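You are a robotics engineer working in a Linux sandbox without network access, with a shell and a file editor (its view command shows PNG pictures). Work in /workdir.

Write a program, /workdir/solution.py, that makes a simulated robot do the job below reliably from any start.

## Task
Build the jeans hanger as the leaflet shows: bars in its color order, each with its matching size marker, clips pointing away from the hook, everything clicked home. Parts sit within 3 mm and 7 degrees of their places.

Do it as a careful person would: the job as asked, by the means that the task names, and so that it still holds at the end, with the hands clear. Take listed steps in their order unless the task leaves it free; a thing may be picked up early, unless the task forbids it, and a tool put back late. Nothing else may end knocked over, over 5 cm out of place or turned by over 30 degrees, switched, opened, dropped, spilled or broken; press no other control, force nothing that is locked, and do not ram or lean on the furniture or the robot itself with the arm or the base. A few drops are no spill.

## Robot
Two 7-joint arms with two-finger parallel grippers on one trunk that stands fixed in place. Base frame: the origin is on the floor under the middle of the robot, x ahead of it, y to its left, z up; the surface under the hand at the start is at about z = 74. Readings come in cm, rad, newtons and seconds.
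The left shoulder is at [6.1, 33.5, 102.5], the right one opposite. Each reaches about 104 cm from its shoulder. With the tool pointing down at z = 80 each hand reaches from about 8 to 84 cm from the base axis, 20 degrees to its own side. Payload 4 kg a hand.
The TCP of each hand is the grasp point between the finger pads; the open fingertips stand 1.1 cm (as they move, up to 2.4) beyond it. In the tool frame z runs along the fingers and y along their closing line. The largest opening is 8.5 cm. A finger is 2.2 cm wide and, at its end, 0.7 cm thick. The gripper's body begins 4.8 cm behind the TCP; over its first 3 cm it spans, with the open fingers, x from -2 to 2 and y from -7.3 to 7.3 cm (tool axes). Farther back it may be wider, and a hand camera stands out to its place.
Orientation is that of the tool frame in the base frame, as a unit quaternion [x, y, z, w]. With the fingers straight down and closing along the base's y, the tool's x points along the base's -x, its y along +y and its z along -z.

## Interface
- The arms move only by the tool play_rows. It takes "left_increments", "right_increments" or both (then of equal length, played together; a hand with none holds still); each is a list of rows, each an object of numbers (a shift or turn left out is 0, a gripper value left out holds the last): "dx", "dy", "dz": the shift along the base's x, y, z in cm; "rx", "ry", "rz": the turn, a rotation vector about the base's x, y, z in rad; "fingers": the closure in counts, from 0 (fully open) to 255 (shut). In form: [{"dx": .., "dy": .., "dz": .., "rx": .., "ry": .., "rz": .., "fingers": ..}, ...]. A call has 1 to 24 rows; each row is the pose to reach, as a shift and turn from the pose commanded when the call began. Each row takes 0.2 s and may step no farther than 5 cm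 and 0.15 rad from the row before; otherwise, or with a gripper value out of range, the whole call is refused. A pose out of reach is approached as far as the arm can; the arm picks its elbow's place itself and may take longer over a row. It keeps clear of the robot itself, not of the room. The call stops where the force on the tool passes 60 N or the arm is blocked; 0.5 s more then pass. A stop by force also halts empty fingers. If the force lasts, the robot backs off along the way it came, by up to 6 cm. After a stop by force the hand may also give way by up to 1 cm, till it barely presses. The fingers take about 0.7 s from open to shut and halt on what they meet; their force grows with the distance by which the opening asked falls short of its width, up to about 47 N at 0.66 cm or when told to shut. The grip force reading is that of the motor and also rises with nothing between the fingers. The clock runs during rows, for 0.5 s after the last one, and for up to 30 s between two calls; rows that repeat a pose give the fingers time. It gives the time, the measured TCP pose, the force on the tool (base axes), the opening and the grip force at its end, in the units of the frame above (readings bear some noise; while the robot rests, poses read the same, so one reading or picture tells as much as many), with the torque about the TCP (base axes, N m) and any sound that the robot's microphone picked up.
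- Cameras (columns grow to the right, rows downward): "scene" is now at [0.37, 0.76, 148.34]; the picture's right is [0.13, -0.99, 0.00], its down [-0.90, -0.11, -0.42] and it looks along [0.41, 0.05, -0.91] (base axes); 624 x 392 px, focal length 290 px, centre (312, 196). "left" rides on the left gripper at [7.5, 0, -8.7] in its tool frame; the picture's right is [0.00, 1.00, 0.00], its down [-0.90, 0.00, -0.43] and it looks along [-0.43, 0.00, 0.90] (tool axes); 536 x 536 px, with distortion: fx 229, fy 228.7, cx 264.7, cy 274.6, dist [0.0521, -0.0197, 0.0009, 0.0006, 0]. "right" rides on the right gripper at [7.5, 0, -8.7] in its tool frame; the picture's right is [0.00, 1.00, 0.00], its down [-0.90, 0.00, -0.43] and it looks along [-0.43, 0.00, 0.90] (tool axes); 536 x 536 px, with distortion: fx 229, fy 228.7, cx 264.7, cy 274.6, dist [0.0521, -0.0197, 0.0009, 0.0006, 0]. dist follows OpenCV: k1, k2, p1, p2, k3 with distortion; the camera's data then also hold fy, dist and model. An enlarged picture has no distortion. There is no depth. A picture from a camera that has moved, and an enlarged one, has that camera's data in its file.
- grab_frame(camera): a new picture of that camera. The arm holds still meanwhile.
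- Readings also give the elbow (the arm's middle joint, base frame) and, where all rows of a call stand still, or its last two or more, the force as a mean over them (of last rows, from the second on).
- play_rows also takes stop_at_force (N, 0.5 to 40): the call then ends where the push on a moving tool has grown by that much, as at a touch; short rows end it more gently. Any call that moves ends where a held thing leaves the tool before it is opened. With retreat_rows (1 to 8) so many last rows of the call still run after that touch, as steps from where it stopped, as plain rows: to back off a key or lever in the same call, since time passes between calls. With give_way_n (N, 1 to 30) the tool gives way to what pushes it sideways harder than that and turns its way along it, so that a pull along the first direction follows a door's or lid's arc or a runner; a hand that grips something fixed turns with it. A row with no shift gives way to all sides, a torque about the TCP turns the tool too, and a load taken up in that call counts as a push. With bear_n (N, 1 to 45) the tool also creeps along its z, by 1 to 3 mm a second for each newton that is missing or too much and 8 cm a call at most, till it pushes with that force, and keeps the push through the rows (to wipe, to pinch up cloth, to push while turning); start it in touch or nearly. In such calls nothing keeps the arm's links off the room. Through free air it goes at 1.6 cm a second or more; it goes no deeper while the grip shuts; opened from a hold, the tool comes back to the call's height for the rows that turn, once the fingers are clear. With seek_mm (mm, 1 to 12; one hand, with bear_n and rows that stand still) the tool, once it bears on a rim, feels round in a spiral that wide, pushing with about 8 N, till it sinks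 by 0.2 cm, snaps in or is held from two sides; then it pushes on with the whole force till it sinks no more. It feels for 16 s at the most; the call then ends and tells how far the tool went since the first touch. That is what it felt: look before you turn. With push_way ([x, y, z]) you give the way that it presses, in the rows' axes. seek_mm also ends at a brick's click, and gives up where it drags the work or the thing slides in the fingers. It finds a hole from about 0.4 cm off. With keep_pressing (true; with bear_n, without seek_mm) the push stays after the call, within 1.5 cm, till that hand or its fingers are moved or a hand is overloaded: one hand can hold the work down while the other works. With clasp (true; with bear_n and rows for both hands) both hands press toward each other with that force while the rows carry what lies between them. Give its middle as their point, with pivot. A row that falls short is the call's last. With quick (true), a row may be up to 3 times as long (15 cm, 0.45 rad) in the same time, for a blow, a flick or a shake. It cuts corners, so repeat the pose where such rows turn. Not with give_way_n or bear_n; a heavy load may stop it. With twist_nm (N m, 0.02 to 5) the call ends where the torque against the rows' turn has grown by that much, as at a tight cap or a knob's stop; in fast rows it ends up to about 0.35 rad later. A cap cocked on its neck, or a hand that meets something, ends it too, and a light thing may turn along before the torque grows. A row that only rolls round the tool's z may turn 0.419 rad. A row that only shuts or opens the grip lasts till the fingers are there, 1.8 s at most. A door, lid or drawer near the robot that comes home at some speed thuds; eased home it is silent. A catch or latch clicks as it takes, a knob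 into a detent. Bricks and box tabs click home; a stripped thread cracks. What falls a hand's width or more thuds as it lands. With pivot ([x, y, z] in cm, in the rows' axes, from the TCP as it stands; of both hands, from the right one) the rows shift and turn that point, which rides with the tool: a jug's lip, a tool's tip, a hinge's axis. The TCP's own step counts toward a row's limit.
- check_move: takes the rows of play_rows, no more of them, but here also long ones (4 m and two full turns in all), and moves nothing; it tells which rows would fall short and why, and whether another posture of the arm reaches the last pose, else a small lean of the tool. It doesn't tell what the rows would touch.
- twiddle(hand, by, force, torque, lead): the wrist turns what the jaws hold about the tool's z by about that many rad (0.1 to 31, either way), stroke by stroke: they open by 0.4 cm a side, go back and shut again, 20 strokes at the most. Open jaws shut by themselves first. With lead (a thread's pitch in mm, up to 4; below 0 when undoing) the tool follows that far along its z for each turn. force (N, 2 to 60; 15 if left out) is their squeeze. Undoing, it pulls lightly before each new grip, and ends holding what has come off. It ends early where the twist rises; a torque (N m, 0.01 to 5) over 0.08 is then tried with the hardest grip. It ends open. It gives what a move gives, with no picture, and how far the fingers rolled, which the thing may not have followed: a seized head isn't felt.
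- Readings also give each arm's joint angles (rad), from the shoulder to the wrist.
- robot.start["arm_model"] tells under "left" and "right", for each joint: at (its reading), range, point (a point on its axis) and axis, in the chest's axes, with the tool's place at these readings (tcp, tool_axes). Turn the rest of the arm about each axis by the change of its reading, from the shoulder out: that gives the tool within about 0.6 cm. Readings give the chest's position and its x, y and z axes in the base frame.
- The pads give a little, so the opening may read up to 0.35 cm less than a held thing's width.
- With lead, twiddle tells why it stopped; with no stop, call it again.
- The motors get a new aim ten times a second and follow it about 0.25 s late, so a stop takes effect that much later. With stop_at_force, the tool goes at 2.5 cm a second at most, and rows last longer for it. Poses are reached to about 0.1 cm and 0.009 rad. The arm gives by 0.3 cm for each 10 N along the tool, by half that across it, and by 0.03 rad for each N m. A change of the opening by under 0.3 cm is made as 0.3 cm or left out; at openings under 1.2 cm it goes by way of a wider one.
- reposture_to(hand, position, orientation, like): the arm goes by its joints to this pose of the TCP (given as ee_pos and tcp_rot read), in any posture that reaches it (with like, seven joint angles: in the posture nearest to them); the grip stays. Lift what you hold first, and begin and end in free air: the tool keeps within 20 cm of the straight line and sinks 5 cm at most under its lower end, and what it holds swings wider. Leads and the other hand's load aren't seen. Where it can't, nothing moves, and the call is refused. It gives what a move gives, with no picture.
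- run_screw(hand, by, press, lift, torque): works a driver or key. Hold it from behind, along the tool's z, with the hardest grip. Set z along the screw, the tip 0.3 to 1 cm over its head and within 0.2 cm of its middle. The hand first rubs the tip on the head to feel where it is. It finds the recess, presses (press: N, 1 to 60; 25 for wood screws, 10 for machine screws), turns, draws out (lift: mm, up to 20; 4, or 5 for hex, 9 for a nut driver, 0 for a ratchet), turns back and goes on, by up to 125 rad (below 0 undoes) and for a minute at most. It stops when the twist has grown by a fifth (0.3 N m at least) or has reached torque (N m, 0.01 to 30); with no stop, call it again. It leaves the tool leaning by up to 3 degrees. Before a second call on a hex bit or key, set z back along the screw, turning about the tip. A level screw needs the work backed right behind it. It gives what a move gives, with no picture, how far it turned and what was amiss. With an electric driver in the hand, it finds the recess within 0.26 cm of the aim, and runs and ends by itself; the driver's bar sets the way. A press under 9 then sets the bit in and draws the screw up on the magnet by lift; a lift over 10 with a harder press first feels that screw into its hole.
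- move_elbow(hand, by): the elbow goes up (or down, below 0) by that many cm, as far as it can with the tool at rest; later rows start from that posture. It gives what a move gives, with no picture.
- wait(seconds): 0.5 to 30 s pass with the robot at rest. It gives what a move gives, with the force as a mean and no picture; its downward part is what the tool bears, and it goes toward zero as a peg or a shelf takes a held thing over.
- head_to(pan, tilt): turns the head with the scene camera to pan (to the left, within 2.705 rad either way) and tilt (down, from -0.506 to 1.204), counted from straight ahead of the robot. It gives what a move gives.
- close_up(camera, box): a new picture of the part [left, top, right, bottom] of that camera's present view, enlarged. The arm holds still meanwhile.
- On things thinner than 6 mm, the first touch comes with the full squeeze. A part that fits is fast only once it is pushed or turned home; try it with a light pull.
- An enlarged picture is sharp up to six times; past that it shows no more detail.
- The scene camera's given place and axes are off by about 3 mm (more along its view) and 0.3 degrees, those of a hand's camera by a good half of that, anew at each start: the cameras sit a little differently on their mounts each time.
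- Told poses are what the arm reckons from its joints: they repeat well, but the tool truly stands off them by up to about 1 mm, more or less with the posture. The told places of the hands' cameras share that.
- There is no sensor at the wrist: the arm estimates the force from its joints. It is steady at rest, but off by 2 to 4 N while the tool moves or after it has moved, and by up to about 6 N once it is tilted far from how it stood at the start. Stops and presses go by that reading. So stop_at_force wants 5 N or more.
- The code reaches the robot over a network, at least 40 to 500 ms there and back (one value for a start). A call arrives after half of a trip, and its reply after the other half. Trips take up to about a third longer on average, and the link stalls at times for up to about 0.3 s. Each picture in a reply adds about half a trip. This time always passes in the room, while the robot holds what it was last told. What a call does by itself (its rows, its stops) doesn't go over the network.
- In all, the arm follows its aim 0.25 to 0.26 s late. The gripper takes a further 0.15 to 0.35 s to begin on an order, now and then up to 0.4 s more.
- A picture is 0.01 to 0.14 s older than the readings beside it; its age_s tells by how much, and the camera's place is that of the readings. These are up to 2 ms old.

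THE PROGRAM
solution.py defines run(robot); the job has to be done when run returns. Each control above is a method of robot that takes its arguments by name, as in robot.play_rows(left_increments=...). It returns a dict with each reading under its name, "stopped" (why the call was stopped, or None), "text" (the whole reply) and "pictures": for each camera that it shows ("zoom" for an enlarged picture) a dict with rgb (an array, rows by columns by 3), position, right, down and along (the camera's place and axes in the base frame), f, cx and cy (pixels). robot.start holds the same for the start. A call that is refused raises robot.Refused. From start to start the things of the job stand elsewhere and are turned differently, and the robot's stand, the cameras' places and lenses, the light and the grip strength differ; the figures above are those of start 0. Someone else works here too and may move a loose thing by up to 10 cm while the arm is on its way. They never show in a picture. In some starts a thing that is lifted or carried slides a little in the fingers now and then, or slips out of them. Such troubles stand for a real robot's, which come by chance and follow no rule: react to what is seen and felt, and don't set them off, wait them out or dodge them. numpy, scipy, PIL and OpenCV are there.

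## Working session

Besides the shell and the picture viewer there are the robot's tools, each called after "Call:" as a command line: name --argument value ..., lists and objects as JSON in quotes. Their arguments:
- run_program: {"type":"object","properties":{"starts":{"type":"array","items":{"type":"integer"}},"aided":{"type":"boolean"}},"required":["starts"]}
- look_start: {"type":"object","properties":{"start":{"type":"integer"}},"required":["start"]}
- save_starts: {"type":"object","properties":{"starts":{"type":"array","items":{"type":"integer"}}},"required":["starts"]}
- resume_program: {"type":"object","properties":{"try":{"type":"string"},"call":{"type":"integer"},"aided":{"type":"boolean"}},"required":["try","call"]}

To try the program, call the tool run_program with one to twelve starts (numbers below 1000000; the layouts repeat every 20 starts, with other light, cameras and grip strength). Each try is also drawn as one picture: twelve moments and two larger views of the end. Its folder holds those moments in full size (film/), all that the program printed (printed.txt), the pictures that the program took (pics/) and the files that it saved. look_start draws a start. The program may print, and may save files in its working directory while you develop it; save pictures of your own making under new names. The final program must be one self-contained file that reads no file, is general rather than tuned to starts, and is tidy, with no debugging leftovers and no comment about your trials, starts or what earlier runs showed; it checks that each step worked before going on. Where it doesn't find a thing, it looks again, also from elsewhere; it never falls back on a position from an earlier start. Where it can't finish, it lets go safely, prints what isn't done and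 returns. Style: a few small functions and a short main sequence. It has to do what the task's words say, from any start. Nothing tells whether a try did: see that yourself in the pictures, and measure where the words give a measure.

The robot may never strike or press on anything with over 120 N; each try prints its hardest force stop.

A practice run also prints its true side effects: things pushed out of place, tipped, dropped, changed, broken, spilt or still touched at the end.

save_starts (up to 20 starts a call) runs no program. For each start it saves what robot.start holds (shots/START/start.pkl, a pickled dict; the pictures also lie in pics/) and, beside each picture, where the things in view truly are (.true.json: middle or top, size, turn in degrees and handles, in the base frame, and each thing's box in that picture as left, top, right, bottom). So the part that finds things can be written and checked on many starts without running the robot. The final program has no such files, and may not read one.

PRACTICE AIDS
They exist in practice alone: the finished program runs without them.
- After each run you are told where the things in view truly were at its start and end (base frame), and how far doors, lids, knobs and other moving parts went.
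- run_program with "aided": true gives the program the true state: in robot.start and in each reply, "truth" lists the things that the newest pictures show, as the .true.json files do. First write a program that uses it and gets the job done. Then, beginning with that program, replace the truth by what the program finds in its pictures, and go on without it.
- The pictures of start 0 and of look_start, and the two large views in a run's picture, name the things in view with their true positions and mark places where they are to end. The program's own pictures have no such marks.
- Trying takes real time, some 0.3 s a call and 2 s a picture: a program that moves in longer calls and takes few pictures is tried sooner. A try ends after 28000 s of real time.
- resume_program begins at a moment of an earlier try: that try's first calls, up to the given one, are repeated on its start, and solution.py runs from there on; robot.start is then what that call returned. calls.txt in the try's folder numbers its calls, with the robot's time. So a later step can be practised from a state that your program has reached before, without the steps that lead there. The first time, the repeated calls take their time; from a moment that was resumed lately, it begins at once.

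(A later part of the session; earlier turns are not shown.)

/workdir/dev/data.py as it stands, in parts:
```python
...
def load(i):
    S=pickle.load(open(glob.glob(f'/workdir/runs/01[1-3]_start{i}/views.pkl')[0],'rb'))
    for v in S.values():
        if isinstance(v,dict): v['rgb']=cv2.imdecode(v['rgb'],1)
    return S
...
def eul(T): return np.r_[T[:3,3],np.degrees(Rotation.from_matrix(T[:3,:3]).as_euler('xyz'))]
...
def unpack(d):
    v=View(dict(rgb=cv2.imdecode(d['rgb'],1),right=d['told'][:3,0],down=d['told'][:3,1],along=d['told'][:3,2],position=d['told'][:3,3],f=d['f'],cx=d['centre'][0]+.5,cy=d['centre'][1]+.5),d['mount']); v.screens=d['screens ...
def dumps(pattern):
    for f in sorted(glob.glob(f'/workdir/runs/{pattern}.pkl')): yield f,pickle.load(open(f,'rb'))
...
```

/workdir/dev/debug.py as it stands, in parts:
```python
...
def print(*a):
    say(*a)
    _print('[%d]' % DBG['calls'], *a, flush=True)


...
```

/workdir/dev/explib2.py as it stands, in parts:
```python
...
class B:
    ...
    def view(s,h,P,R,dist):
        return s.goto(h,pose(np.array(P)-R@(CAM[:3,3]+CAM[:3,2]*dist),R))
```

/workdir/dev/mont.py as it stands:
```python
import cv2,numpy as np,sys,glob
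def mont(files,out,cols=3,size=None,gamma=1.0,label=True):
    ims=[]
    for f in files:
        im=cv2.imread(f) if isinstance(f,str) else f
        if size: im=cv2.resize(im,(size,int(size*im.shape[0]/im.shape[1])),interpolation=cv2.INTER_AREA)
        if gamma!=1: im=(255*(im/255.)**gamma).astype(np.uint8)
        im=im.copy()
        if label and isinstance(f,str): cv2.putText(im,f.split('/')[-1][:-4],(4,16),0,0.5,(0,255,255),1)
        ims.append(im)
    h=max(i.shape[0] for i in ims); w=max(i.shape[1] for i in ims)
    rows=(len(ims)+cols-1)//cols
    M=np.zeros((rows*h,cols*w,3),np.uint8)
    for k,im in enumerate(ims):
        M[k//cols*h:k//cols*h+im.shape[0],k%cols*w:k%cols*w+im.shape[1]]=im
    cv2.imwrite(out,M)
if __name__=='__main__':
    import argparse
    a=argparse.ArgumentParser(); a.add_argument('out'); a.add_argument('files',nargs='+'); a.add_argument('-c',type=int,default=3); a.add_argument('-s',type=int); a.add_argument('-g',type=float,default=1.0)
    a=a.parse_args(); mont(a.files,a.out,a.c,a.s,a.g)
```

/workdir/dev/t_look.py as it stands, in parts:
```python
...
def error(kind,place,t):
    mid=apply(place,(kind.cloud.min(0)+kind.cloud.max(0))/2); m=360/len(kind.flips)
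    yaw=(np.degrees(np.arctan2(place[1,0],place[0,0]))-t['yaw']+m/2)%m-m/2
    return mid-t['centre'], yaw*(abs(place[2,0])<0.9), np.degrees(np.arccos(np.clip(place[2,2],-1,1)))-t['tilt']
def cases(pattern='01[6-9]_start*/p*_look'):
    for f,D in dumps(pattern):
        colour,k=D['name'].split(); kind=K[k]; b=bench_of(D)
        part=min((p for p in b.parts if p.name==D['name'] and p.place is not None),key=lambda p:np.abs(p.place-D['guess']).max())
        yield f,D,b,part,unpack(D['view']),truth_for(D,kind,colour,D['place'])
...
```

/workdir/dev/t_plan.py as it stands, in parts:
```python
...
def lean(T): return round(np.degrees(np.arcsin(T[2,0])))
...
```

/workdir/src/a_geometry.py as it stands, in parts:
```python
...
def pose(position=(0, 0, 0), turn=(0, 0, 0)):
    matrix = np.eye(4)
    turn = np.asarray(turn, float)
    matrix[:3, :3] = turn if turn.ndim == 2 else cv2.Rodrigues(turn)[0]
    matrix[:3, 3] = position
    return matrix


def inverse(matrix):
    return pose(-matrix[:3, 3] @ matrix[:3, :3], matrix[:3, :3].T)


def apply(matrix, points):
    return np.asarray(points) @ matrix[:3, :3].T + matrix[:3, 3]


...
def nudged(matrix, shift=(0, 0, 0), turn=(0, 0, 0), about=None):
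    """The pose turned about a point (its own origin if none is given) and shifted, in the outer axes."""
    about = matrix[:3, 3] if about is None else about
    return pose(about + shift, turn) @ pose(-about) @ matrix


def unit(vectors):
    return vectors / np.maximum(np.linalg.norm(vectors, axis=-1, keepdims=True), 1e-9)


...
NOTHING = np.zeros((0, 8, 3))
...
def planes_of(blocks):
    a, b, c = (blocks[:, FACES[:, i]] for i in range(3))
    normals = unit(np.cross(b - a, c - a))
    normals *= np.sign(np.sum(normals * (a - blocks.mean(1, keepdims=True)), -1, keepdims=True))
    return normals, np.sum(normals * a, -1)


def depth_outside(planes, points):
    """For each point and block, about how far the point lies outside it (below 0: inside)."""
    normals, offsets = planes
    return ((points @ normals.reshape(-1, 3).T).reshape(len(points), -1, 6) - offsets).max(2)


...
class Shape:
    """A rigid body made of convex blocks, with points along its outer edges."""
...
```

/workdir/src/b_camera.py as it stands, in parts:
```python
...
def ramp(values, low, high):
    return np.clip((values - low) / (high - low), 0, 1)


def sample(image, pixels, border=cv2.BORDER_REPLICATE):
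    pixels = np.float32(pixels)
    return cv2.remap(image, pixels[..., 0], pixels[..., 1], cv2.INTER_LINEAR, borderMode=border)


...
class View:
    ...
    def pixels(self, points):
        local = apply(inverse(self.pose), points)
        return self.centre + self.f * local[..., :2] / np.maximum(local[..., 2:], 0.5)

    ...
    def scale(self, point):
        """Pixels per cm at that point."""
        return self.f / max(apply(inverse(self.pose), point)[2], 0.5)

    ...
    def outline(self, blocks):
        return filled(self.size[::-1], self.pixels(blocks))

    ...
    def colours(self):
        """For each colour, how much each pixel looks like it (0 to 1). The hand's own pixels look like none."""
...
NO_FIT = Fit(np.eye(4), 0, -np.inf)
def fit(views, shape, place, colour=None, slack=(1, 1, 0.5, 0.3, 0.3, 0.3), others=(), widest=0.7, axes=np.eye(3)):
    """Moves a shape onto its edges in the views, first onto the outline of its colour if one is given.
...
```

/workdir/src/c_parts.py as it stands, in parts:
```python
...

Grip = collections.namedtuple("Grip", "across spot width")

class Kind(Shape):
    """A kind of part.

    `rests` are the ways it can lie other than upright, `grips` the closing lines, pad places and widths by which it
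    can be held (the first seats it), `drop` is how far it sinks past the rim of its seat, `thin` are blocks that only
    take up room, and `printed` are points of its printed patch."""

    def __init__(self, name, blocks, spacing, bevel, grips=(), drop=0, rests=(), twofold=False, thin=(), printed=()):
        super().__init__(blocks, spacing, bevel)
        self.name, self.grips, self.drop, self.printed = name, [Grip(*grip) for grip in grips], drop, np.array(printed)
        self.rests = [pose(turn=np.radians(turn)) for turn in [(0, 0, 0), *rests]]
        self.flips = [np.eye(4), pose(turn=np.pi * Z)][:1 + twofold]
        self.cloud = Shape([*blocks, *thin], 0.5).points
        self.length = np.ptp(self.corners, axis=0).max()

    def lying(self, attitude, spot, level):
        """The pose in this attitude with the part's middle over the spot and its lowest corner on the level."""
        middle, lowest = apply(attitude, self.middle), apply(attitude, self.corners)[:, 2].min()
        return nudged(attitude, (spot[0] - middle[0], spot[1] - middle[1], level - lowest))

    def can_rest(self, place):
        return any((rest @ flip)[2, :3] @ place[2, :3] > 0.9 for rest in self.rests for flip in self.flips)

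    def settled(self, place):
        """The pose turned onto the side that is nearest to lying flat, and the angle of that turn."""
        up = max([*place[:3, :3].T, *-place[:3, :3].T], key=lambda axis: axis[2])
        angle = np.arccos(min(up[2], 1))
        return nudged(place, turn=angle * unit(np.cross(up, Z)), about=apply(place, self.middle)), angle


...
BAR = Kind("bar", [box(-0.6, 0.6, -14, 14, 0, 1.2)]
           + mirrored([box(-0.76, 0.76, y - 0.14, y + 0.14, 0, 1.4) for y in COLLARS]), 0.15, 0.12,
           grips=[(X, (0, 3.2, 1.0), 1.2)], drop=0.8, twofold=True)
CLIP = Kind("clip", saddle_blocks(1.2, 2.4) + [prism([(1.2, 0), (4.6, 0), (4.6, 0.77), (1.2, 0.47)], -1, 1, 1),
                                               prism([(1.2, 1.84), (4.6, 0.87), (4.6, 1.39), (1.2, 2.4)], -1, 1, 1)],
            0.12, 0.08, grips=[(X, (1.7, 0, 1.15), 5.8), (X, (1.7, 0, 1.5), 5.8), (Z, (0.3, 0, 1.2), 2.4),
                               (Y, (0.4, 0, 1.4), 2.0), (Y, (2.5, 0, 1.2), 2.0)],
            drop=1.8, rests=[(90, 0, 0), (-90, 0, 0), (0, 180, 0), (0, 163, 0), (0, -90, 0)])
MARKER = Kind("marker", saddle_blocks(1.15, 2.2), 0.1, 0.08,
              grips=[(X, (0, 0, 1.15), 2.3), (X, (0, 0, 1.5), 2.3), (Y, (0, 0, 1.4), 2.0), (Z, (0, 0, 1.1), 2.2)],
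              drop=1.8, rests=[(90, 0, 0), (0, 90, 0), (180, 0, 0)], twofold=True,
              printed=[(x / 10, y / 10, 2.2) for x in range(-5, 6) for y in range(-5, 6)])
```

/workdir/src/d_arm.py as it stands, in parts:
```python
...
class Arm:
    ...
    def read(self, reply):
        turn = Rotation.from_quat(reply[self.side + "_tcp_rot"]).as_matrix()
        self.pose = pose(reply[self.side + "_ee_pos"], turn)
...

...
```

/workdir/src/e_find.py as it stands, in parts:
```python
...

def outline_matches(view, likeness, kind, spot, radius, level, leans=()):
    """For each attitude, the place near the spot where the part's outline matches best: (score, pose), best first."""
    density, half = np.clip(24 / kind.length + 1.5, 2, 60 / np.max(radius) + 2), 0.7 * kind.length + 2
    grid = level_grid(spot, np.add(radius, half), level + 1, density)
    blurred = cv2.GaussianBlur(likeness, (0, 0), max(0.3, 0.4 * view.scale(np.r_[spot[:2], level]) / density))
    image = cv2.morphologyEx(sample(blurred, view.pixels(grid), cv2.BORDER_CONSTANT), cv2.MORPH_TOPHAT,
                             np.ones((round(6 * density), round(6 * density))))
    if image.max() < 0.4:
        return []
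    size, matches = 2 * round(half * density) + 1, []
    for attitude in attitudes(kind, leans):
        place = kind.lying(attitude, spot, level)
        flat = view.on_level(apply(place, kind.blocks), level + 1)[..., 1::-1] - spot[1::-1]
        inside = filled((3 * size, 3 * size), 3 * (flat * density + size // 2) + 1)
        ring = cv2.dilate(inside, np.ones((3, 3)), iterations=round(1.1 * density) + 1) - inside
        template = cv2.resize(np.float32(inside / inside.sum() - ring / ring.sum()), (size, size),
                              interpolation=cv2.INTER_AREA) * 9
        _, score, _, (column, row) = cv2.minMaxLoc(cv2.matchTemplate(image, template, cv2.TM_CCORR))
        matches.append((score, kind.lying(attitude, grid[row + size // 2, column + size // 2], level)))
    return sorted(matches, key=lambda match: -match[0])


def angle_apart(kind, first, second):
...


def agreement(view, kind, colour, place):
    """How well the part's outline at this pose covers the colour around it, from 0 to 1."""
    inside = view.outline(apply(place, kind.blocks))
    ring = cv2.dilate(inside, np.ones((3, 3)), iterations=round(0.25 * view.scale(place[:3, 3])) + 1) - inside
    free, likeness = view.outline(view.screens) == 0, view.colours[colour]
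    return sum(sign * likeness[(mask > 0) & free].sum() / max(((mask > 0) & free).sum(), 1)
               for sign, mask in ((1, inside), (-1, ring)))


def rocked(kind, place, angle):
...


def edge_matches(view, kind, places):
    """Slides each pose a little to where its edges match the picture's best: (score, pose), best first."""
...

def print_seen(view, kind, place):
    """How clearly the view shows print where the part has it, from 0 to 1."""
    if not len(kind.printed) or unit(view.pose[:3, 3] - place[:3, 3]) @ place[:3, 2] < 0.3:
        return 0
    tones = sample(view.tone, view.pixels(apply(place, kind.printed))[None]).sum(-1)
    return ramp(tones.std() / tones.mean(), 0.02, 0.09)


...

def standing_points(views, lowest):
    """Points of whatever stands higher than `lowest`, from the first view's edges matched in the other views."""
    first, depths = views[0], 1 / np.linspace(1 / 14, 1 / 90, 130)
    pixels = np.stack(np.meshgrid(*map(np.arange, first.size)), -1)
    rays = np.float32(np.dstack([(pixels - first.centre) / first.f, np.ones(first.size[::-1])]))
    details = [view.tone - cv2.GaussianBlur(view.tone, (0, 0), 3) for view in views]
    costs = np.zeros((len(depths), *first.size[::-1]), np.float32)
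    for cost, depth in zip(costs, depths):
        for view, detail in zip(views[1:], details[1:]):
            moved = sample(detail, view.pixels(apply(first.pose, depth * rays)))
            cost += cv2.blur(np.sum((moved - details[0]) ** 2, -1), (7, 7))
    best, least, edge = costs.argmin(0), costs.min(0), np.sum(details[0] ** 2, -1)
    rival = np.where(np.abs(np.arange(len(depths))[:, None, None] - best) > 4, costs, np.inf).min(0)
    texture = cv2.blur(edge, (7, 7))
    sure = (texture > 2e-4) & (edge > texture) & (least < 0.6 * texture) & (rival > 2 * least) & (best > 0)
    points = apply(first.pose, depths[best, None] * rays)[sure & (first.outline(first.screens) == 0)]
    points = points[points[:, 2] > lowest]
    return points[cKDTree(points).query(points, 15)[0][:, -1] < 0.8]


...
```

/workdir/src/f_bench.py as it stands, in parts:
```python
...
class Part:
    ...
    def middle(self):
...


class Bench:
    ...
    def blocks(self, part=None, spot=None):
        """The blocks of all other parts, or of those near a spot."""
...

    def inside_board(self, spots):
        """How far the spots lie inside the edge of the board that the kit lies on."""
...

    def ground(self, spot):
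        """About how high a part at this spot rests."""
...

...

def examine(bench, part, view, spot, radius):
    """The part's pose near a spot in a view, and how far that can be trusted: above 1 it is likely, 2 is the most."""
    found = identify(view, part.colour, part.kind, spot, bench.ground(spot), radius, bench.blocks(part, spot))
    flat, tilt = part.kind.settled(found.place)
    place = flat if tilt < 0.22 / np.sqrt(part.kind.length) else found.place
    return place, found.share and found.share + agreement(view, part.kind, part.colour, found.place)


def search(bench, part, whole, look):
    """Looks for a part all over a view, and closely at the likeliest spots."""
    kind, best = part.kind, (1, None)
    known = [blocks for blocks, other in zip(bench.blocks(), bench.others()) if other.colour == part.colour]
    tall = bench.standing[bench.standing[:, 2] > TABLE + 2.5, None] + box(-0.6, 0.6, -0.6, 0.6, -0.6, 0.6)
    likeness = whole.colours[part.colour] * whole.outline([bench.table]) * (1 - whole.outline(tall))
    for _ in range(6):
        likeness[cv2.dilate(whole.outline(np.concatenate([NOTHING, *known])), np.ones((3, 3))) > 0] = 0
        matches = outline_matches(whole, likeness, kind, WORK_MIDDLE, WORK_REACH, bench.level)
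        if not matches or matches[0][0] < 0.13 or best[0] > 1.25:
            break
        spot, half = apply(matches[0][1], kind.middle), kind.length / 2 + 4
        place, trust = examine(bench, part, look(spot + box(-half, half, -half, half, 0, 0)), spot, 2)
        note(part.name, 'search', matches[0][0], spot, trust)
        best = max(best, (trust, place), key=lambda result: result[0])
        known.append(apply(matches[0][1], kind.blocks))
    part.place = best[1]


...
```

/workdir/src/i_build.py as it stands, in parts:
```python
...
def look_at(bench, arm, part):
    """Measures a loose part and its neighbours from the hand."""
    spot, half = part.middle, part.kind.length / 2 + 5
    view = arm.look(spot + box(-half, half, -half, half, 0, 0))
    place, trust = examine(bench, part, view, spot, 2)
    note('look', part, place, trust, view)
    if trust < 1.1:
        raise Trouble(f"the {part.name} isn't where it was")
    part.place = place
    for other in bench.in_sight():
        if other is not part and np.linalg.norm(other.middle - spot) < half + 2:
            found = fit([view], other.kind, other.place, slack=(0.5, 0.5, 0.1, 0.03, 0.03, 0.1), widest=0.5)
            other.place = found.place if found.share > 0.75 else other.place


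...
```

View /tmp/m.png

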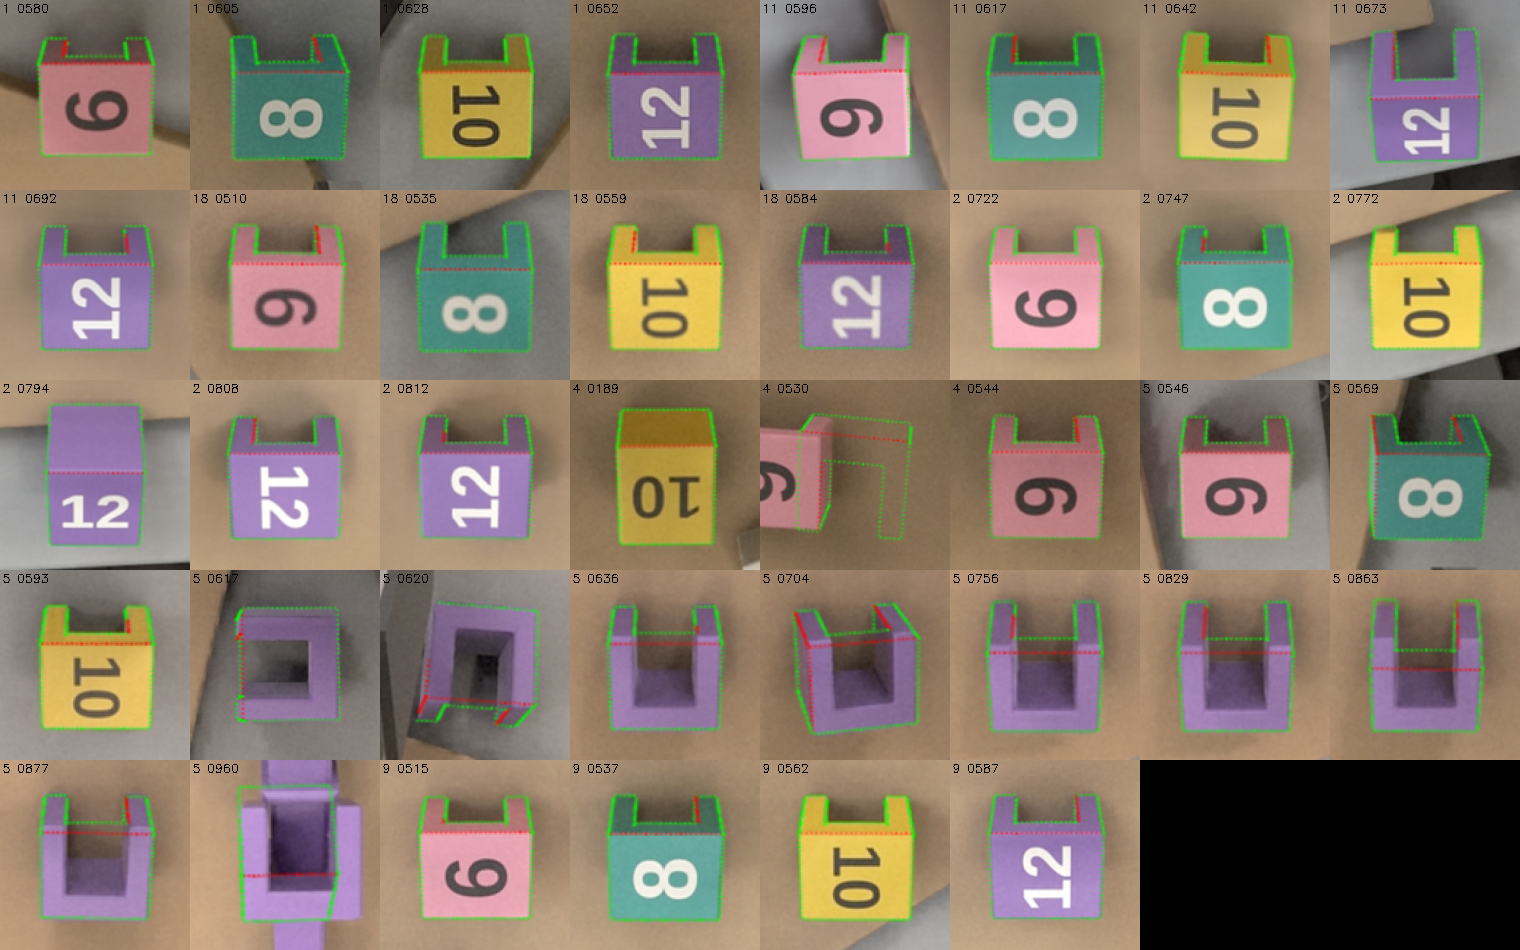

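```bash
cd /workdir; cat > /tmp/a.py <<'EOF'
__name__='x'
exec(open('/workdir/dev/t_look.py').read())
ims=[]
for f,D,b,part,v,t in cases('016_start2/p0[56][86]6_look'):
    spot=part.middle; print(f,spot,t)
    like=v.colours['black']; ims+= [np.uint8(255*np.dstack([like]*3))]
    matches=outline_matches(v,like,CLIP,spot,2,74,0.33*np.array([X,-X,Y,-Y]))
    print([(round(s,2),eul(p).round()) for s,p in matches[:4]])
    places=[p for s,p in matches[:300] if s>0.6*matches[0][0]]
    for s,p in edge_matches(v,CLIP,places)[:6]:
        r=fit([v],CLIP,p,slack=(1,1,.3,.3,.3,.3),widest=.35); print(round(s),eul(p).round(1),'->',eul(r.place).round(1),round(r.share,2),round(r.merit),round(agreement(v,CLIP,'black',r.place),2))
mont(ims,'/tmp/m.png',2)
EOF
rm -f /tmp/m.png; python3 /tmp/a.py
```

```text
/workdir/runs/016_start2/p0586_look.pkl [ 82.124 -32.83   74.988] {'name': 'hanger clip', 'centre': [82.1, -32.8, 75.0], 'size': [5.8, 2.0, 2.4], 'yaw': -11.0, 'tilt': 90, 'foot_top_z': [74.0, 76.0]}
[(0.52, array([ 81., -32.,  75.,  19.,   3.,  -8.])), (0.52, array([ 81., -32.,  77., 161.,  -3.,  -9.])), (0.51, array([ 81., -32.,  77., 161.,  13., -14.])), (0.51, array([ 80., -33.,  76.,  -3.,  19.,  -9.]))]
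69 [ 80.6 -31.8  75.   71.3  -2.8  -8.3] -> [ 80.6 -31.5  75.   78.8  -0.5 -10.2] 0.68 47 0.28
69 [ 80.6 -31.2  75.8 108.7   2.8  -8.3] -> [ 80.7 -31.2  75.4 107.   -0.4 -10.2] 0.6 19 0.36
66 [ 83.2 -33.8  74.5   6.5 -17.8 159.6] -> [ 83.5 -33.   74.4 -13.9 -14.9 166.1] 0.38 -55 0.39
62 [ 83.4 -33.2  74.4   3.2 -18.6 170.1] -> [ 83.5 -33.2  74.8   6.7 -16.3 170.7] 0.57 8 0.49
59 [ 80.6 -32.6  76.8 173.5  17.8 -20.4] -> [ 80.5 -32.6  76.7 173.4  15.8 -18.6] 0.41 -30 0.34
58 [ 82.4 -33.   75.2  10.7 -71.1 180. ] -> [  82.5  -32.7   74.7    2.1  -69.9 -177.7] 0.53 -4 0.42
/workdir/runs/016_start2/p0666_look.pkl [ 82.118 -32.904  74.988] {'name': 'hanger clip', 'centre': [82.1, -32.9, 75.0], 'size': [5.8, 2.0, 2.4], 'yaw': -11.0, 'tilt': 90, 'foot_top_z': [74.0, 76.0]}
[(0.52, array([ 81., -32.,  75.,  19.,   3.,  -8.])), (0.52, array([ 81., -32.,  77., 161.,  -3.,  -9.])), (0.52, array([ 81., -32.,  77., 161.,  13., -14.])), (0.51, array([ 80., -33.,  76.,  -3.,  19.,  -9.]))]
79 [ 80.6 -31.3  75.8 108.7   2.8  -8.3] -> [ 80.6 -31.3  75.3 106.1  -0.5  -9.9] 0.55 2 0.36
77 [ 80.6 -31.9  75.   71.3  -2.8  -8.3] -> [ 80.6 -31.6  74.9  79.2  -0.8 -10.8] 0.67 44 0.29
77 [ 83.4 -33.3  74.4   3.2 -18.6 170.1] -> [ 83.5 -33.3  74.6   6.4 -16.6 171.4] 0.57 6 0.48
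75 [ 83.2 -34.   74.5   6.5 -17.8 159.6] -> [ 83.3 -33.4  74.4  -7.8 -16.2 163. ] 0.32 -75 0.35
70 [  84.2  -33.2   76.7 -177.   -18.7  170.8] -> [ 84.2 -33.2  77.3 175.8 -15.6 170.7] 0.65 24 0.49
59 [ 80.7 -32.2  76.9 160.3  16.3  -5. ] -> [ 80.6 -32.2  76.7 161.9  16.   -5. ] 0.36 -67 0.47
```

View /tmp/m.png

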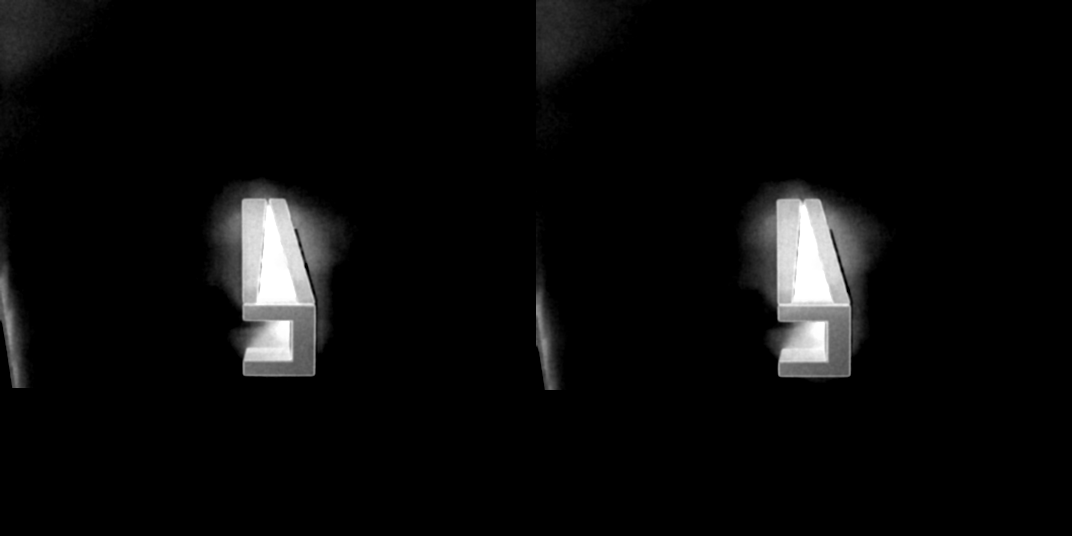

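```bash
cd /workdir; cp -r src dev/src_016; python3 - <<'EOF'
import re
def sub(f,a,b):
    s=open(f).read(); assert s.count(a)==1,(f,a,s.count(a)); open(f,'w').write(s.replace(a,b))
f='src/e_find.py'
sub(f,'''def outline_matches(''','''def fringe(inside, scale, width):
    """A band round an outline, given its pixels per cm. Narrow hollows are left out, as they lie in shadow."""
    solid = cv2.morphologyEx(inside, cv2.MORPH_CLOSE, np.ones((2 * round(0.7 * scale) + 1,) * 2))
    return cv2.dilate(solid, np.ones((3, 3)), iterations=round(width * scale) + 1) - solid


def outline_matches(''')
sub(f,"ring = cv2.dilate(inside, np.ones((3, 3)), iterations=round(1.1 * density) + 1) - inside","ring = fringe(inside, 3 * density, 0.37)")
sub(f,"ring = cv2.dilate(inside, np.ones((3, 3)), iterations=round(0.25 * view.scale(place[:3, 3])) + 1) - inside","ring = fringe(inside, view.scale(place[:3, 3]), 0.25)")
s=open(f).read()
a=s.index('def print_seen'); b=s.index('def standing_points')
s=s[:a]+'''def wrong_faces(view, kind, place):
    """How many of the part's faces in view look printed where they are blank, or blank where they are printed."""
    sight, count = unit(apply(inverse(place), view.pose[:3, 3])), 0
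    for normal, points, printed in kind.faces:
        if sight @ normal > 0.4:
            tones = sample(view.tone, view.pixels(apply(place, points))[None]).sum(-1)
            count += abs(ramp(tones.std() / tones.mean(), 0.02, 0.09) - printed)
    return count


def identify(view, colour, kind, spot, level, known=(), uneven=False, last=None):
    """The attitude and pose that best explain the part near a spot, beside things whose blocks are known.

    On `uneven` ground it may lean. `last` is a pose in which it was seen before."""
    likeness = view.colours[colour] * (1 - view.outline(np.concatenate([NOTHING, *known])))
    leans = 0.33 * np.array([X, -X, Y, -Y]) if uneven and len(kind.rests) > 1 else ()
    matches = outline_matches(view, likeness, kind, spot, 2, level, leans)
    places, guesses = [place for score, place in matches[:300] if score > 0.6 * matches[0][0]], []
    for _, place in edge_matches(view, kind, places) if places else ():
        if len(guesses) < 16 and all(angle_apart(kind, place, guess) > 0.8 / kind.length for guess in guesses):
            guesses.append(place)
    guesses += [] if last is None else [last]
    near = np.linalg.norm(view.pose[:3, 3] - spot) < 45
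    tilt, best = 0.3 if len(leans) else 0.02 if near else 0.002, NO_FIT
    for _ in range(2 if len(leans) else 1):
        for guess in guesses:
            found = fit([view], kind, guess, slack=(1, 1, 0.3 if near else 0.06, tilt, tilt, 0.3), others=known, widest=0.35)
            merit = found.merit - 60 * wrong_faces(view, kind, found.place)
            best = max(best, found._replace(merit=merit), key=lambda result: result.merit)
        guesses = rocked(kind, best.place, 0.14) if guesses else ()
    return best


'''+s[b:]
open(f,'w').write(s)
f='src/c_parts.py'
sub(f,'''and `printed` are points of its printed patch."""''','''and `faces` are patches (normal, points, whether printed) that tell its look-alike sides apart."""''')
sub(f,"printed=()):","faces=()):")
sub(f,"self.name, self.grips, self.drop, self.printed = name, [Grip(*grip) for grip in grips], drop, np.array(printed)","self.name, self.grips, self.drop, self.faces = name, [Grip(*grip) for grip in grips], drop, faces")
sub(f,"printed=[(x / 10, y / 10, 2.2) for x in range(-5, 6) for y in range(-5, 6)])","faces=[patch(Z, (0, 0, 2.2), True), patch(X, (1.15, 0, 1.1), False), patch(-X, (-1.15, 0, 1.1), False)])")
sub(f,'''Grip = collections''','''def patch(normal, middle, printed):
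    steps = np.linspace(-0.5, 0.5, 11)
    return normal, np.array([middle + a * Y + b * np.cross(normal, Y) for a in steps for b in steps]), printed


Grip = collections''')
f='src/f_bench.py'
sub(f,'''def examine(bench, part, view, spot, radius):''','''def examine(bench, part, view, spot):''')
sub(f,'''    found = identify(view, part.colour, part.kind, spot, bench.ground(spot), radius, bench.blocks(part, spot))
''','''    known, reach = bench.blocks(part, spot), part.kind.length / 2 + 1.5
    uneven = abs(bench.inside_board(spot)) < reach or any(
        depth_outside(planes_of(blocks), spot[None]).min() < reach for blocks in known)
    found = identify(view, part.colour, part.kind, spot, bench.ground(spot), known, uneven, part.place)
''')
sub(f,"0, 0)), spot, 2)","0, 0)), spot)")
sub('src/i_build.py',"examine(bench, part, view, spot, 2)","examine(bench, part, view, spot)")
EOF
cat > dev/t_look2.py <<'EOF'
__name__='x'
exec(open('/workdir/dev/t_look.py').read())
k,n=int(sys.argv[1]),int(sys.argv[2]); rng=np.random.default_rng(k); T=[]; seen=collections.Counter(); out=[]
for i,(f,D,b,part,v,t) in enumerate(cases(sys.argv[3] if len(sys.argv)>3 else '01[6-9]_start*/p*_look')):
    key=f.split('/')[3],part.name,tuple(np.round(part.middle[:2]/3))
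    seen[key]+=1
    if i%n!=k or (seen[key]>2 and part.kind is not MARKER) or part.kind is BAR: continue
    spot=part.middle+np.r_[rng.uniform(-.7,.7,2),0]; part.place=None
    t0=time.time(); place,trust=examine(b,part,v,spot); T.append(time.time()-t0); out.append(trust)
    d=np.degrees(angle_apart(part.kind,place,D['place']))
    e,y,tl=error(part.kind,place,t) if t else (np.zeros(3),0,0)
    if np.abs(e).max()>0.3 or abs(y)>5 or abs(tl)>7 or d>6 or trust<1.3: print(f[14:],part.name,'%.2f'%trust,'vs old %.0f'%d,eul(place)[3:].round(),e,round(y),round(tl),t and t['tilt'],flush=True)
print(len(T),np.mean(T),np.percentile(out,[5,25,50]))
EOF
export OMP_NUM_THREADS=1; python3 dev/t_look2.py 0 2 > /tmp/o0 2>&1 & python3 dev/t_look2.py 1 2 > /tmp/o1 2>&1; wait; cat /tmp/o0 /tmp/o1
```

```text
016_start18/p0348_look.pkl black clip 1.22 vs old 0 [  89.   -9. -170.] [-0.037 -0.11  -0.169] 0 0 89
016_start18/p0386_look.pkl black clip 1.28 vs old 0 [ 91. -10.  91.] [ 0.056  0.022 -0.118] 1 1 90
016_start19/p0292_look.pkl black clip 0.30 vs old 177 [-157.    7.  -18.] [0. 0. 0.] 0 0 None
016_start2/p0586_look.pkl black clip 1.39 vs old 135 [ 90.   0. -11.] [-0.015 -0.01   0.086] 0 0 90
016_start3/p0298_look.pkl black clip 1.25 vs old 0 [72.  0. 94.] [ 0.017 -0.121  0.08 ] 1 -1 73
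016_start4/p0530_look.pkl pink marker 0.41 vs old 81 [-141.   75. -136.] [-5.025 -6.314  0.458] 0 101 0
016_start5/p0514_look.pkl black clip 1.61 vs old 6 [-0. -0. 59.] [0.01  0.043 0.048] 0 0 0
016_start5/p0620_look.pkl purple marker 1.70 vs old 90 [90. -0. 13.] [0. 0. 0.] 0 0 None
016_start5/p0704_look.pkl purple marker 1.72 vs old 90 [ 90.   0. -30.] [0. 0. 0.] 0 0 None
016_start5/p0829_look.pkl purple marker 1.85 vs old 90 [ 90.   0. -30.] [0. 0. 0.] 0 0 None
016_start5/p0877_look.pkl purple marker 1.84 vs old 90 [ 90.  -0. -61.] [0. 0. 0.] 0 0 None
92 1.3660665957824043 [1.316 1.581 1.664]
016_start18/p0437_look.pkl black clip 1.58 vs old 0 [180.  16.  90.] [ 0.052  0.091 -0.308] 0 0 164
016_start2/p0573_look.pkl black clip 0.51 vs old 180 [21. -7. 88.] [0. 0. 0.] 0 0 None
016_start2/p0606_look.pkl black clip 1.43 vs old 136 [ 90.   0. -10.] [-0.02  -0.009  0.083] 1 0 90
016_start5/p0617_look.pkl purple marker 1.78 vs old 84 [90.  0. 14.] [0. 0. 0.] 0 0 None
016_start5/p0636_look.pkl purple marker 1.80 vs old 90 [ 90.  -0. -30.] [0. 0. 0.] 0 0 None
016_start5/p0756_look.pkl purple marker 1.81 vs old 90 [ 90.  -0. -31.] [0. 0. 0.] 0 0 None
016_start5/p0863_look.pkl purple marker 1.79 vs old 69 [ 90.   0. -30.] [0. 0. 0.] 0 0 None
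016_start5/p0960_look.pkl purple marker 1.65 vs old 94 [ 55.  -0. -93.] [0. 0. 0.] 0 0 None
91 1.2879336168477824 [1.523 1.614 1.678]
```

```bash
cd /workdir; cat dev/t_survey.py | head -45; cat > dev/t_roll.py <<'EOF'
exec(open('/workdir/dev/data.py').read())
COLLARED=Shape(BAR.blocks,0.04,0.05,only=lambda x,y,z:(y>6)&(y<11)&((np.abs(y-7.23)<0.16)|(np.abs(y-9.67)<0.16)|(np.round(y*25)%5==0)))
print(len(COLLARED.points))
for f,D in dumps(sys.argv[1]):
    if 'bar' not in D['name']: continue
    v=unpack(D['views'][1]); held=D['in_hand']; axes=D['tool'][:3,:3]
    r=[fit([v],COLLARED,held@nudged(np.eye(4),turn=k*np.pi/2*Y,about=0.6*Z),slack=(0.5,0.05,0.1,0.01,0.02,0.01),axes=axes,widest=0.25) for k in range(4)]
    print(f[14:],D['name'],np.round([x.merit for x in r]),np.round([x.share for x in r],2))
EOF
python3 dev/t_roll.py '016_start*/p*_held' | awk 'NR<40 || NR%3==0'
```

```text
exec(open('/workdir/dev/data.py').read())
LOG=[]
def note(*a): LOG.append(a)
class FakeScene:
    def __init__(s,S): s.S=S; s.n=0
    def close_up(s,camera,box):
        s.n+=1; W=s.S['scene']; l,t,r,b=box; f=W['f']*624/(r-l)
        p=dict(W,f=f,cx=(W['cx']-l)*f/W['f'],cy=(W['cy']-t)*f/W['f'])
        v=View(p,np.eye(4)); px=np.stack(np.meshgrid(np.arange(624),np.arange(392)),-1)
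        pts=apply(v.pose,np.dstack([(px-v.centre)/v.f,np.ones((392,624))])*50)
        out=np.zeros((392,624,3),np.uint8)
        for q in sorted([s.S[k] for k in ('scene','tile0','tile1','tile2','tile3','leaflet')],key=lambda q:q['f']):
            u=View(q,np.eye(4)); pp=u.pixels(pts); src=u.rgb if u.f<1.3*f else cv2.GaussianBlur(u.rgb,(0,0),0.4*u.f/f)
            m=u.holds(pp,1); out[m]=sample(src,pp)[m]
        p['rgb']=out; return dict(pictures=dict(zoom=p))
def desc(kind,P):
    c=apply(P,kind.middle); return np.r_[c,np.degrees(np.arctan2(P[1,0],P[0,0])),np.degrees(np.arccos(np.clip(P[2,2],-1,1)))]
def fake_bench(S):
    b=Bench.__new__(Bench); r=FakeScene(S); b.robot=r; b.scene=Camera(r,'scene',S['scene']); b.level=74.6; b.frame,b.parts=Part(FRAME,'white'),[]; return b
if __name__=='__main__':
  for i in map(int,sys.argv[1:]):
    S=load(i); b=fake_bench(S); b.standing=pickle.load(open(f'/workdir/dev/cache/stand{i}.pkl','rb')); t=time.time(); T=S['truth']
    b.frame.place=find_frame(b,b.scene.close_up); ok=True; d=np.array(T[0]['centre'])-b.frame.middle
    F=FRAME.lying(pose(turn=np.radians(T[0]['yaw'])*Z),T[0]['centre'],74.6); b.scene.correct(b.scene.whole,b.frame.place,F); b.set_frame(F)
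    find_surfaces(b)
    v=mkview(S['leaflet']); order=read_leaflet(v,b.frame.middle+[25,0,8])
    print(i,ok,np.round(d,1),np.round(np.r_[b.board.min(0),b.board.max(0)]-np.tile(b.frame.middle[:2],2),1),order and ''.join(o[:2] for o in order),'%.1fs'%(time.time()-t))
    b.parts=[Part(BAR,c) for c in COLOURS]+[Part(MARKER,c) for c in COLOURS]+[Part(CLIP,'black') for _ in range(8)]+[Part(HOOK,'black')]
    whole=b.scene.close_up(WORK_AREA); n=b.robot.n
    for p in b.parts:
        LOG.clear(); search(b,p,whole,b.scene.close_up); ok=p.place is not None
        if not ok or max(l[4] for l in LOG)<1.2 or sorted([0]+[l[4] for l in LOG])[-2]>0.9: print('  ',i,p.name,' | '.join('%.2f %s %.2f'%(l[2],np.round(l[3][:2]),l[4]) for l in LOG))
        if not ok: print('   MISSING',p.name); continue
        c=[t for t in T if p.kind.name in t['name'] and (p.colour=='black' or p.colour in t['name'])]
        if not c: continue
        tr=min(c,key=lambda t:np.linalg.norm(t['centre']-p.middle)); d=desc(p.kind,p.place)-[*tr['centre'],tr['yaw'],tr['tilt']]; m=360/len(p.kind.flips); d[3]=(d[3]+m/2)%m-m/2
        if p.kind is HOOK: d[:2]*=np.linalg.norm(d[:2])>3
        if np.abs(d[3:]).max()>12 or np.abs(d[:3]).max()>0.8: print('   BAD',p.name,tr['tilt'],np.round(d,1))
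    print('   pics',b.robot.n-n,'%.0fs'%(time.time()-t))
    pickle.dump(dict(frame=b.frame.place,board=b.board,parts=[(p.kind.name,p.colour,p.place) for p in b.parts]),open(f'/workdir/dev/cache/survey{i}.pkl','wb'))
608
016_start1/p0130_held.pkl pink bar [-1. -1. -1. -1.] [0. 0. 0. 0.]
016_start1/p0169_held.pkl teal bar [-1. -1. -1. -1.] [0. 0. 0. 0.]
016_start1/p0194_held.pkl yellow bar [-1. -1. -1. -1.] [0. 0. 0. 0.]
016_start1/p0236_held.pkl purple bar [-1. -1. -1. -1.] [0. 0. 0. 0.]
016_start10/p0109_held.pkl pink bar [-1. -1. -1. -1.] [0. 0. 0. 0.]
016_start10/p0133_held.pkl teal bar [-1. -1. -1. -1.] [0. 0. 0. 0.]
016_start10/p0172_held.pkl yellow bar [-1. -1. -1. -1.] [0. 0. 0. 0.]
016_start10/p0218_held.pkl purple bar [-1. -1. -1. -1.] [0. 0. 0. 0.]
016_start10/p0284_held.pkl purple bar [-1. -1. -1. -1.] [0. 0. 0. 0.]
016_start10/p0287_held.pkl purple bar [-1. -1. -1. -1.] [0. 0. 0. 0.]
016_start10/p0348_held.pkl purple bar [-1. -1. -1. -1.] [0. 0. 0. 0.]
016_start10/p0413_held.pkl purple bar [-1. -1. -1. -1.] [0. 0. 0. 0.]
016_start10/p0476_held.pkl purple bar [-1. -1. -1. -1.] [0. 0. 0. 0.]
016_start10/p0535_held.pkl purple bar [-1. -1. -1. -1.] [0. 0. 0. 0.]
016_start10/p0538_held.pkl purple bar [-1. -1. -1. -1.] [0. 0. 0. 0.]
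016_start10/p0601_held.pkl purple bar [-1. -1. -1. -1.] [0. 0. 0. 0.]
016_start10/p0659_held.pkl purple bar [-1. -1. -1. -1.] [0. 0. 0. 0.]
016_start10/p0662_held.pkl purple bar [-1. -1. -1. -1.] [0. 0. 0. 0.]
016_start10/p0724_held.pkl purple bar [-1. -1. -1. -1.] [0. 0. 0. 0.]
016_start10/p0788_held.pkl purple bar [-1. -1. -1. -1.] [0. 0. 0. 0.]
016_start10/p0791_held.pkl purple bar [-1. -1. -1. -1.] [0. 0. 0. 0.]
016_start10/p0853_held.pkl purple bar [-1. -1. -1. -1.] [0. 0. 0. 0.]
016_start10/p0915_held.pkl purple bar [-1. -1. -1. -1.] [0. 0. 0. 0.]
016_start10/p0918_held.pkl purple bar [-1. -1. -1. -1.] [0. 0. 0. 0.]
016_start10/p0980_held.pkl purple bar [-1. -1. -1. -1.] [0. 0. 0. 0.]
016_start10/p0983_held.pkl purple bar [-1. -1. -1. -1.] [0. 0. 0. 0.]
016_start10/p1074_held.pkl purple bar [-1. -1. -1. -1.] [0. 0. 0. 0.]
016_start10/p1077_held.pkl purple bar [-1. -1. -1. -1.] [0. 0. 0. 0.]
016_start10/p1139_held.pkl purple bar [-1. -1. -1. -1.] [0. 0. 0. 0.]
016_start10/p1142_held.pkl purple bar [-1. -1. -1. -1.] [0. 0. 0. 0.]
016_start10/p1204_held.pkl purple bar [-1. -1. -1. -1.] [0. 0. 0. 0.]
016_start10/p1207_held.pkl purple bar [-1. -1. -1. -1.] [0. 0. 0. 0.]
016_start10/p1271_held.pkl purple bar [-1. -1. -1. -1.] [0. 0. 0. 0.]
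016_start10/p1274_held.pkl purple bar [-1. -1. -1. -1.] [0. 0. 0. 0.]
016_start10/p1334_held.pkl purple bar [-1. -1. -1. -1.] [0. 0. 0. 0.]
016_start10/p1397_held.pkl purple bar [-1. -1. -1. -1.] [0. 0. 0. 0.]
016_start10/p1460_held.pkl purple bar [-1. -1. -1. -1.] [0. 0. 0. 0.]
016_start10/p1463_held.pkl purple bar [-1. -1. -1. -1.] [0. 0. 0. 0.]
016_start11/p0110_held.pkl pink bar [-1. -1. -1. -1.] [0. 0. 0. 0.]
016_start11/p0211_held.pkl purple bar [-1. -1. -1. -1.] [0. 0. 0. 0.]
016_start14/p0189_held.pkl yellow bar [-1. -1. -1. -1.] [0. 0. 0. 0.]
016_start18/p0120_held.pkl teal bar [-1. -1. -1. -1.] [0. 0. 0. 0.]
016_start19/p0117_held.pkl pink bar [-1. -1. -1. -1.] [0. 0. 0. 0.]
016_start19/p0201_held.pkl purple bar [-1. -1. -1. -1.] [0. 0. 0. 0.]
016_start2/p0228_held.pkl yellow bar [-1. -1. -1. -1.] [0. 0. 0. 0.]
016_start3/p0210_held.pkl teal bar [-1. -1. -1. -1.] [0. 0. 0. 0.]
016_start4/p0096_held.pkl pink bar [-1. -1. -1. -1.] [0. 0. 0. 0.]
016_start4/p0214_held.pkl purple bar [-1. -1. -1. -1.] [0. 0. 0. 0.]
016_start5/p0157_held.pkl yellow bar [-1. -1. -1. -1.] [0. 0. 0. 0.]
016_start9/p0129_held.pkl teal bar [-1. -1. -1. -1.] [0. 0. 0. 0.]
```

```bash
cd /workdir; cat > dev/t_roll.py <<'EOF'
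exec(open('/workdir/dev/data.py').read())
COLLARED=Shape(BAR.blocks,0.04,0.05,only=lambda x,y,z:np.abs(np.abs(y)-8.45)<1.7)
print(len(COLLARED.points))
R=collections.defaultdict(list)
for f,D in dumps(sys.argv[1]):
    if 'bar' not in D['name']: continue
    v=unpack(D['views'][1]); held=D['in_hand']; axes=D['tool'][:3,:3]
    r=[fit([v],COLLARED,held@nudged(np.eye(4),turn=k*np.pi/2*Y,about=0.6*Z),slack=(0.5,0.05,0.1,0.01,0.02,0.01),axes=axes,widest=0.25) for k in range(4)]
    rolled='start10' in f and 'purple' in D['name']
    if rolled and len(R[True])>5: continue
    R[rolled].append(0)
    print(f[18:-9],D['name'][:4],np.round([x.merit for x in r]),np.round([x.share for x in r],2))
EOF
python3 dev/t_roll.py '016_start*/p*_held' | awk 'NR<18 || NR%2==0'
```

```text
1608
start1/p0130 pink [165. 128. 142. 119.] [0.9  0.87 0.95 0.85]
start1/p0169 teal [169. 118. 144. 127.] [0.91 0.84 0.96 0.87]
start1/p0194 yell [181.  97. 148. 101.] [0.94 0.79 0.97 0.8 ]
start1/p0236 purp [190. 151. 145. 148.] [0.96 0.93 0.96 0.92]
start10/p0109 pink [172. 118. 124. 106.] [0.98 0.9  0.95 0.86]
start10/p0133 teal [136. 103. 110. 105.] [0.94 0.9  0.93 0.91]
start10/p0172 yell [168. 128. 126. 128.] [0.97 0.93 0.97 0.93]
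start10/p0218 purp [ 68. 127.  12.  35.] [0.74 0.98 0.59 0.66]
start10/p0284 purp [ 87. 166.  30.  59.] [0.74 0.97 0.64 0.7 ]
start10/p0287 purp [ 93. 170.  38.  45.] [0.75 0.98 0.66 0.66]
start10/p0348 purp [ 83. 151.  14.  40.] [0.73 0.94 0.59 0.65]
start10/p0413 purp [ 93. 158.  24.  42.] [0.75 0.95 0.62 0.65]
start10/p0476 purp [ 60. 148.   9.  41.] [0.69 0.98 0.58 0.67]
start11/p0110 pink [166. 151. 142. 131.] [0.9  0.93 0.95 0.88]
start11/p0146 teal [167. 139. 145. 132.] [0.91 0.9  0.96 0.88]
start11/p0171 yell [188. 125. 150. 112.] [0.95 0.86 0.98 0.83]
start11/p0211 purp [172. 141. 154. 127.] [0.92 0.9  0.99 0.87]
start14/p0164 teal [169. 146. 146. 131.] [0.91 0.92 0.97 0.88]
start14/p0214 purp [201. 124. 144. 115.] [0.98 0.86 0.96 0.84]
start18/p0120 teal [198. 139. 150. 127.] [0.97 0.9  0.98 0.87]
start18/p0183 purp [201. 123. 149. 123.] [0.98 0.86 0.97 0.86]
start19/p0137 teal [87. 74. 81. 70.] [0.9  0.89 0.98 0.87]
start19/p0201 purp [107.  74.  83.  85.] [0.98 0.89 0.99 0.94]
start2/p0184 teal [124.  98.  94.  94.] [0.98 0.94 0.96 0.92]
start2/p0255 purp [107.  44. 100.  72.] [0.93 0.73 0.99 0.84]
start3/p0210 teal [128. 102. 103. 101.] [0.96 0.93 0.96 0.93]
start3/p0260 purp [142. 107. 115. 106.] [0.98 0.94 1.   0.93]
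start4/p0121 teal [152. 114. 124. 120.] [0.97 0.89 0.97 0.91]
start4/p0214 purp [137.  98. 116.  96.] [0.95 0.89 0.97 0.88]
start5/p0134 teal [138. 111. 106. 109.] [0.96 0.94 0.94 0.94]
start5/p0196 purp [139. 107. 111. 107.] [0.98 0.94 0.99 0.94]
start9/p0129 teal [179. 150. 145. 147.] [0.93 0.92 0.97 0.92]
start9/p0194 purp [174. 124. 153. 131.] [0.92 0.86 0.99 0.88]
```

```bash
cd /workdir; cat > /tmp/a.py <<'EOF'
exec(open('/workdir/dev/data.py').read())
for i in range(20):
    P=pickle.load(open(f'/workdir/dev/cache/stand{i}.pkl','rb')); s=pickle.load(open(f'/workdir/dev/cache/survey{i}.pkl','rb')); st=pickle.load(open(f'/workdir/shots/{i}/start.pkl','rb'))
    print(i,'frame',s['frame'][:2,3].round(),'top',P[:,2].max(),'minx z>88',P[P[:,2]>88,0].min(initial=99),'z>80',P[P[:,2]>80,0].min(),'all',P[:,0].min(),np.round(st['left_ee_pos']),np.round(st['right_ee_pos']),st['chest position'])
EOF
python3 /tmp/a.py
```

```text
0 frame [45.  4.] top 101.0 minx z>88 75.0 z>80 58.0 all 58.0 [ 44.  15. 108.] [ 46. -28. 107.] [0.02, 0.01, 102.5]
1 frame [50.  5.] top 101.0 minx z>88 78.0 z>80 65.0 all 63.0 [ 44.  12. 104.] [ 48. -26. 108.] [-0.01, 0.02, 102.48]
2 frame [55. -1.] top 98.0 minx z>88 82.0 z>80 70.0 all 69.0 [ 52.  15. 101.] [ 48. -36. 104.] [0.01, 0.01, 102.49]
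3 frame [40.  9.] top 101.0 minx z>88 68.0 z>80 55.0 all 55.0 [ 42.  18. 106.] [ 49. -23. 103.] [0.01, 0.02, 102.48]
4 frame [40. -1.] top 101.0 minx z>88 66.0 z>80 53.0 all 53.0 [ 53.  11. 100.] [ 52. -35. 101.] [0.03, -0.0, 102.49]
5 frame [46.  4.] top 100.0 minx z>88 72.0 z>80 60.0 all 60.0 [ 51.  17. 100.] [ 46. -29. 105.] [0.01, 0.02, 102.47]
6 frame [50.  4.] top 100.0 minx z>88 79.0 z>80 64.0 all 63.0 [ 52.  17. 102.] [ 49. -23. 101.] [-0.0, -0.01, 102.48]
7 frame [50. -1.] top 101.0 minx z>88 76.0 z>80 64.0 all 64.0 [ 45.   9. 106.] [ 47. -27. 101.] [0.01, -0.0, 102.48]
8 frame [50. 14.] top 100.0 minx z>88 77.0 z>80 66.0 all 66.0 [ 55.  45. 103.] [ 54.  -9. 100.] [-0.01, -0.01, 102.48]
9 frame [45. -1.] top 101.0 minx z>88 72.0 z>80 59.0 all 57.0 [ 44.  12. 109.] [ 47. -27. 101.] [-0.01, -0.02, 102.48]
10 frame [50.  9.] top 101.0 minx z>88 77.0 z>80 65.0 all 63.0 [ 48.  25. 104.] [ 50. -21. 100.] [-0.0, -0.01, 102.5]
11 frame [50.  9.] top 101.0 minx z>88 77.0 z>80 65.0 all 65.0 [ 48.  25. 100.] [ 52. -17. 101.] [-0.0, -0.01, 102.49]
12 frame [45.  9.] top 100.0 minx z>88 72.0 z>80 60.0 all 60.0 [ 49.  24. 101.] [ 43. -17. 109.] [-0.0, -0.0, 102.49]
13 frame [40. -1.] top 101.0 minx z>88 67.0 z>80 54.0 all 53.0 [ 45.   8. 105.] [ 51. -36. 101.] [-0.0, 0.01, 102.51]
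14 frame [40.  4.] top 100.0 minx z>88 66.0 z>80 55.0 all 54.0 [ 54.   8. 101.] [ 50. -38. 101.] [0.0, -0.01, 102.49]
15 frame [50. -1.] top 101.0 minx z>88 78.0 z>80 65.0 all 65.0 [ 44.  13. 104.] [ 47. -27. 109.] [0.0, 0.02, 102.49]
16 frame [55.  9.] top 101.0 minx z>88 83.0 z>80 70.0 all 70.0 [ 52.  16. 101.] [ 48. -25. 107.] [0.0, 0.0, 102.48]
17 frame [50. -1.] top 101.0 minx z>88 77.0 z>80 65.0 all 65.0 [ 45.   7. 109.] [ 48. -25. 103.] [0.0, -0.0, 102.48]
18 frame [45.  9.] top 101.0 minx z>88 72.0 z>80 60.0 all 58.0 [ 43.  16. 108.] [ 44. -14. 107.] [0.02, 0.0, 102.47]
19 frame [40.  9.] top 100.0 minx z>88 66.0 z>80 55.0 all 55.0 [ 49.  23. 104.] [ 43. -17. 106.] [-0.0, -0.01, 102.48]
```

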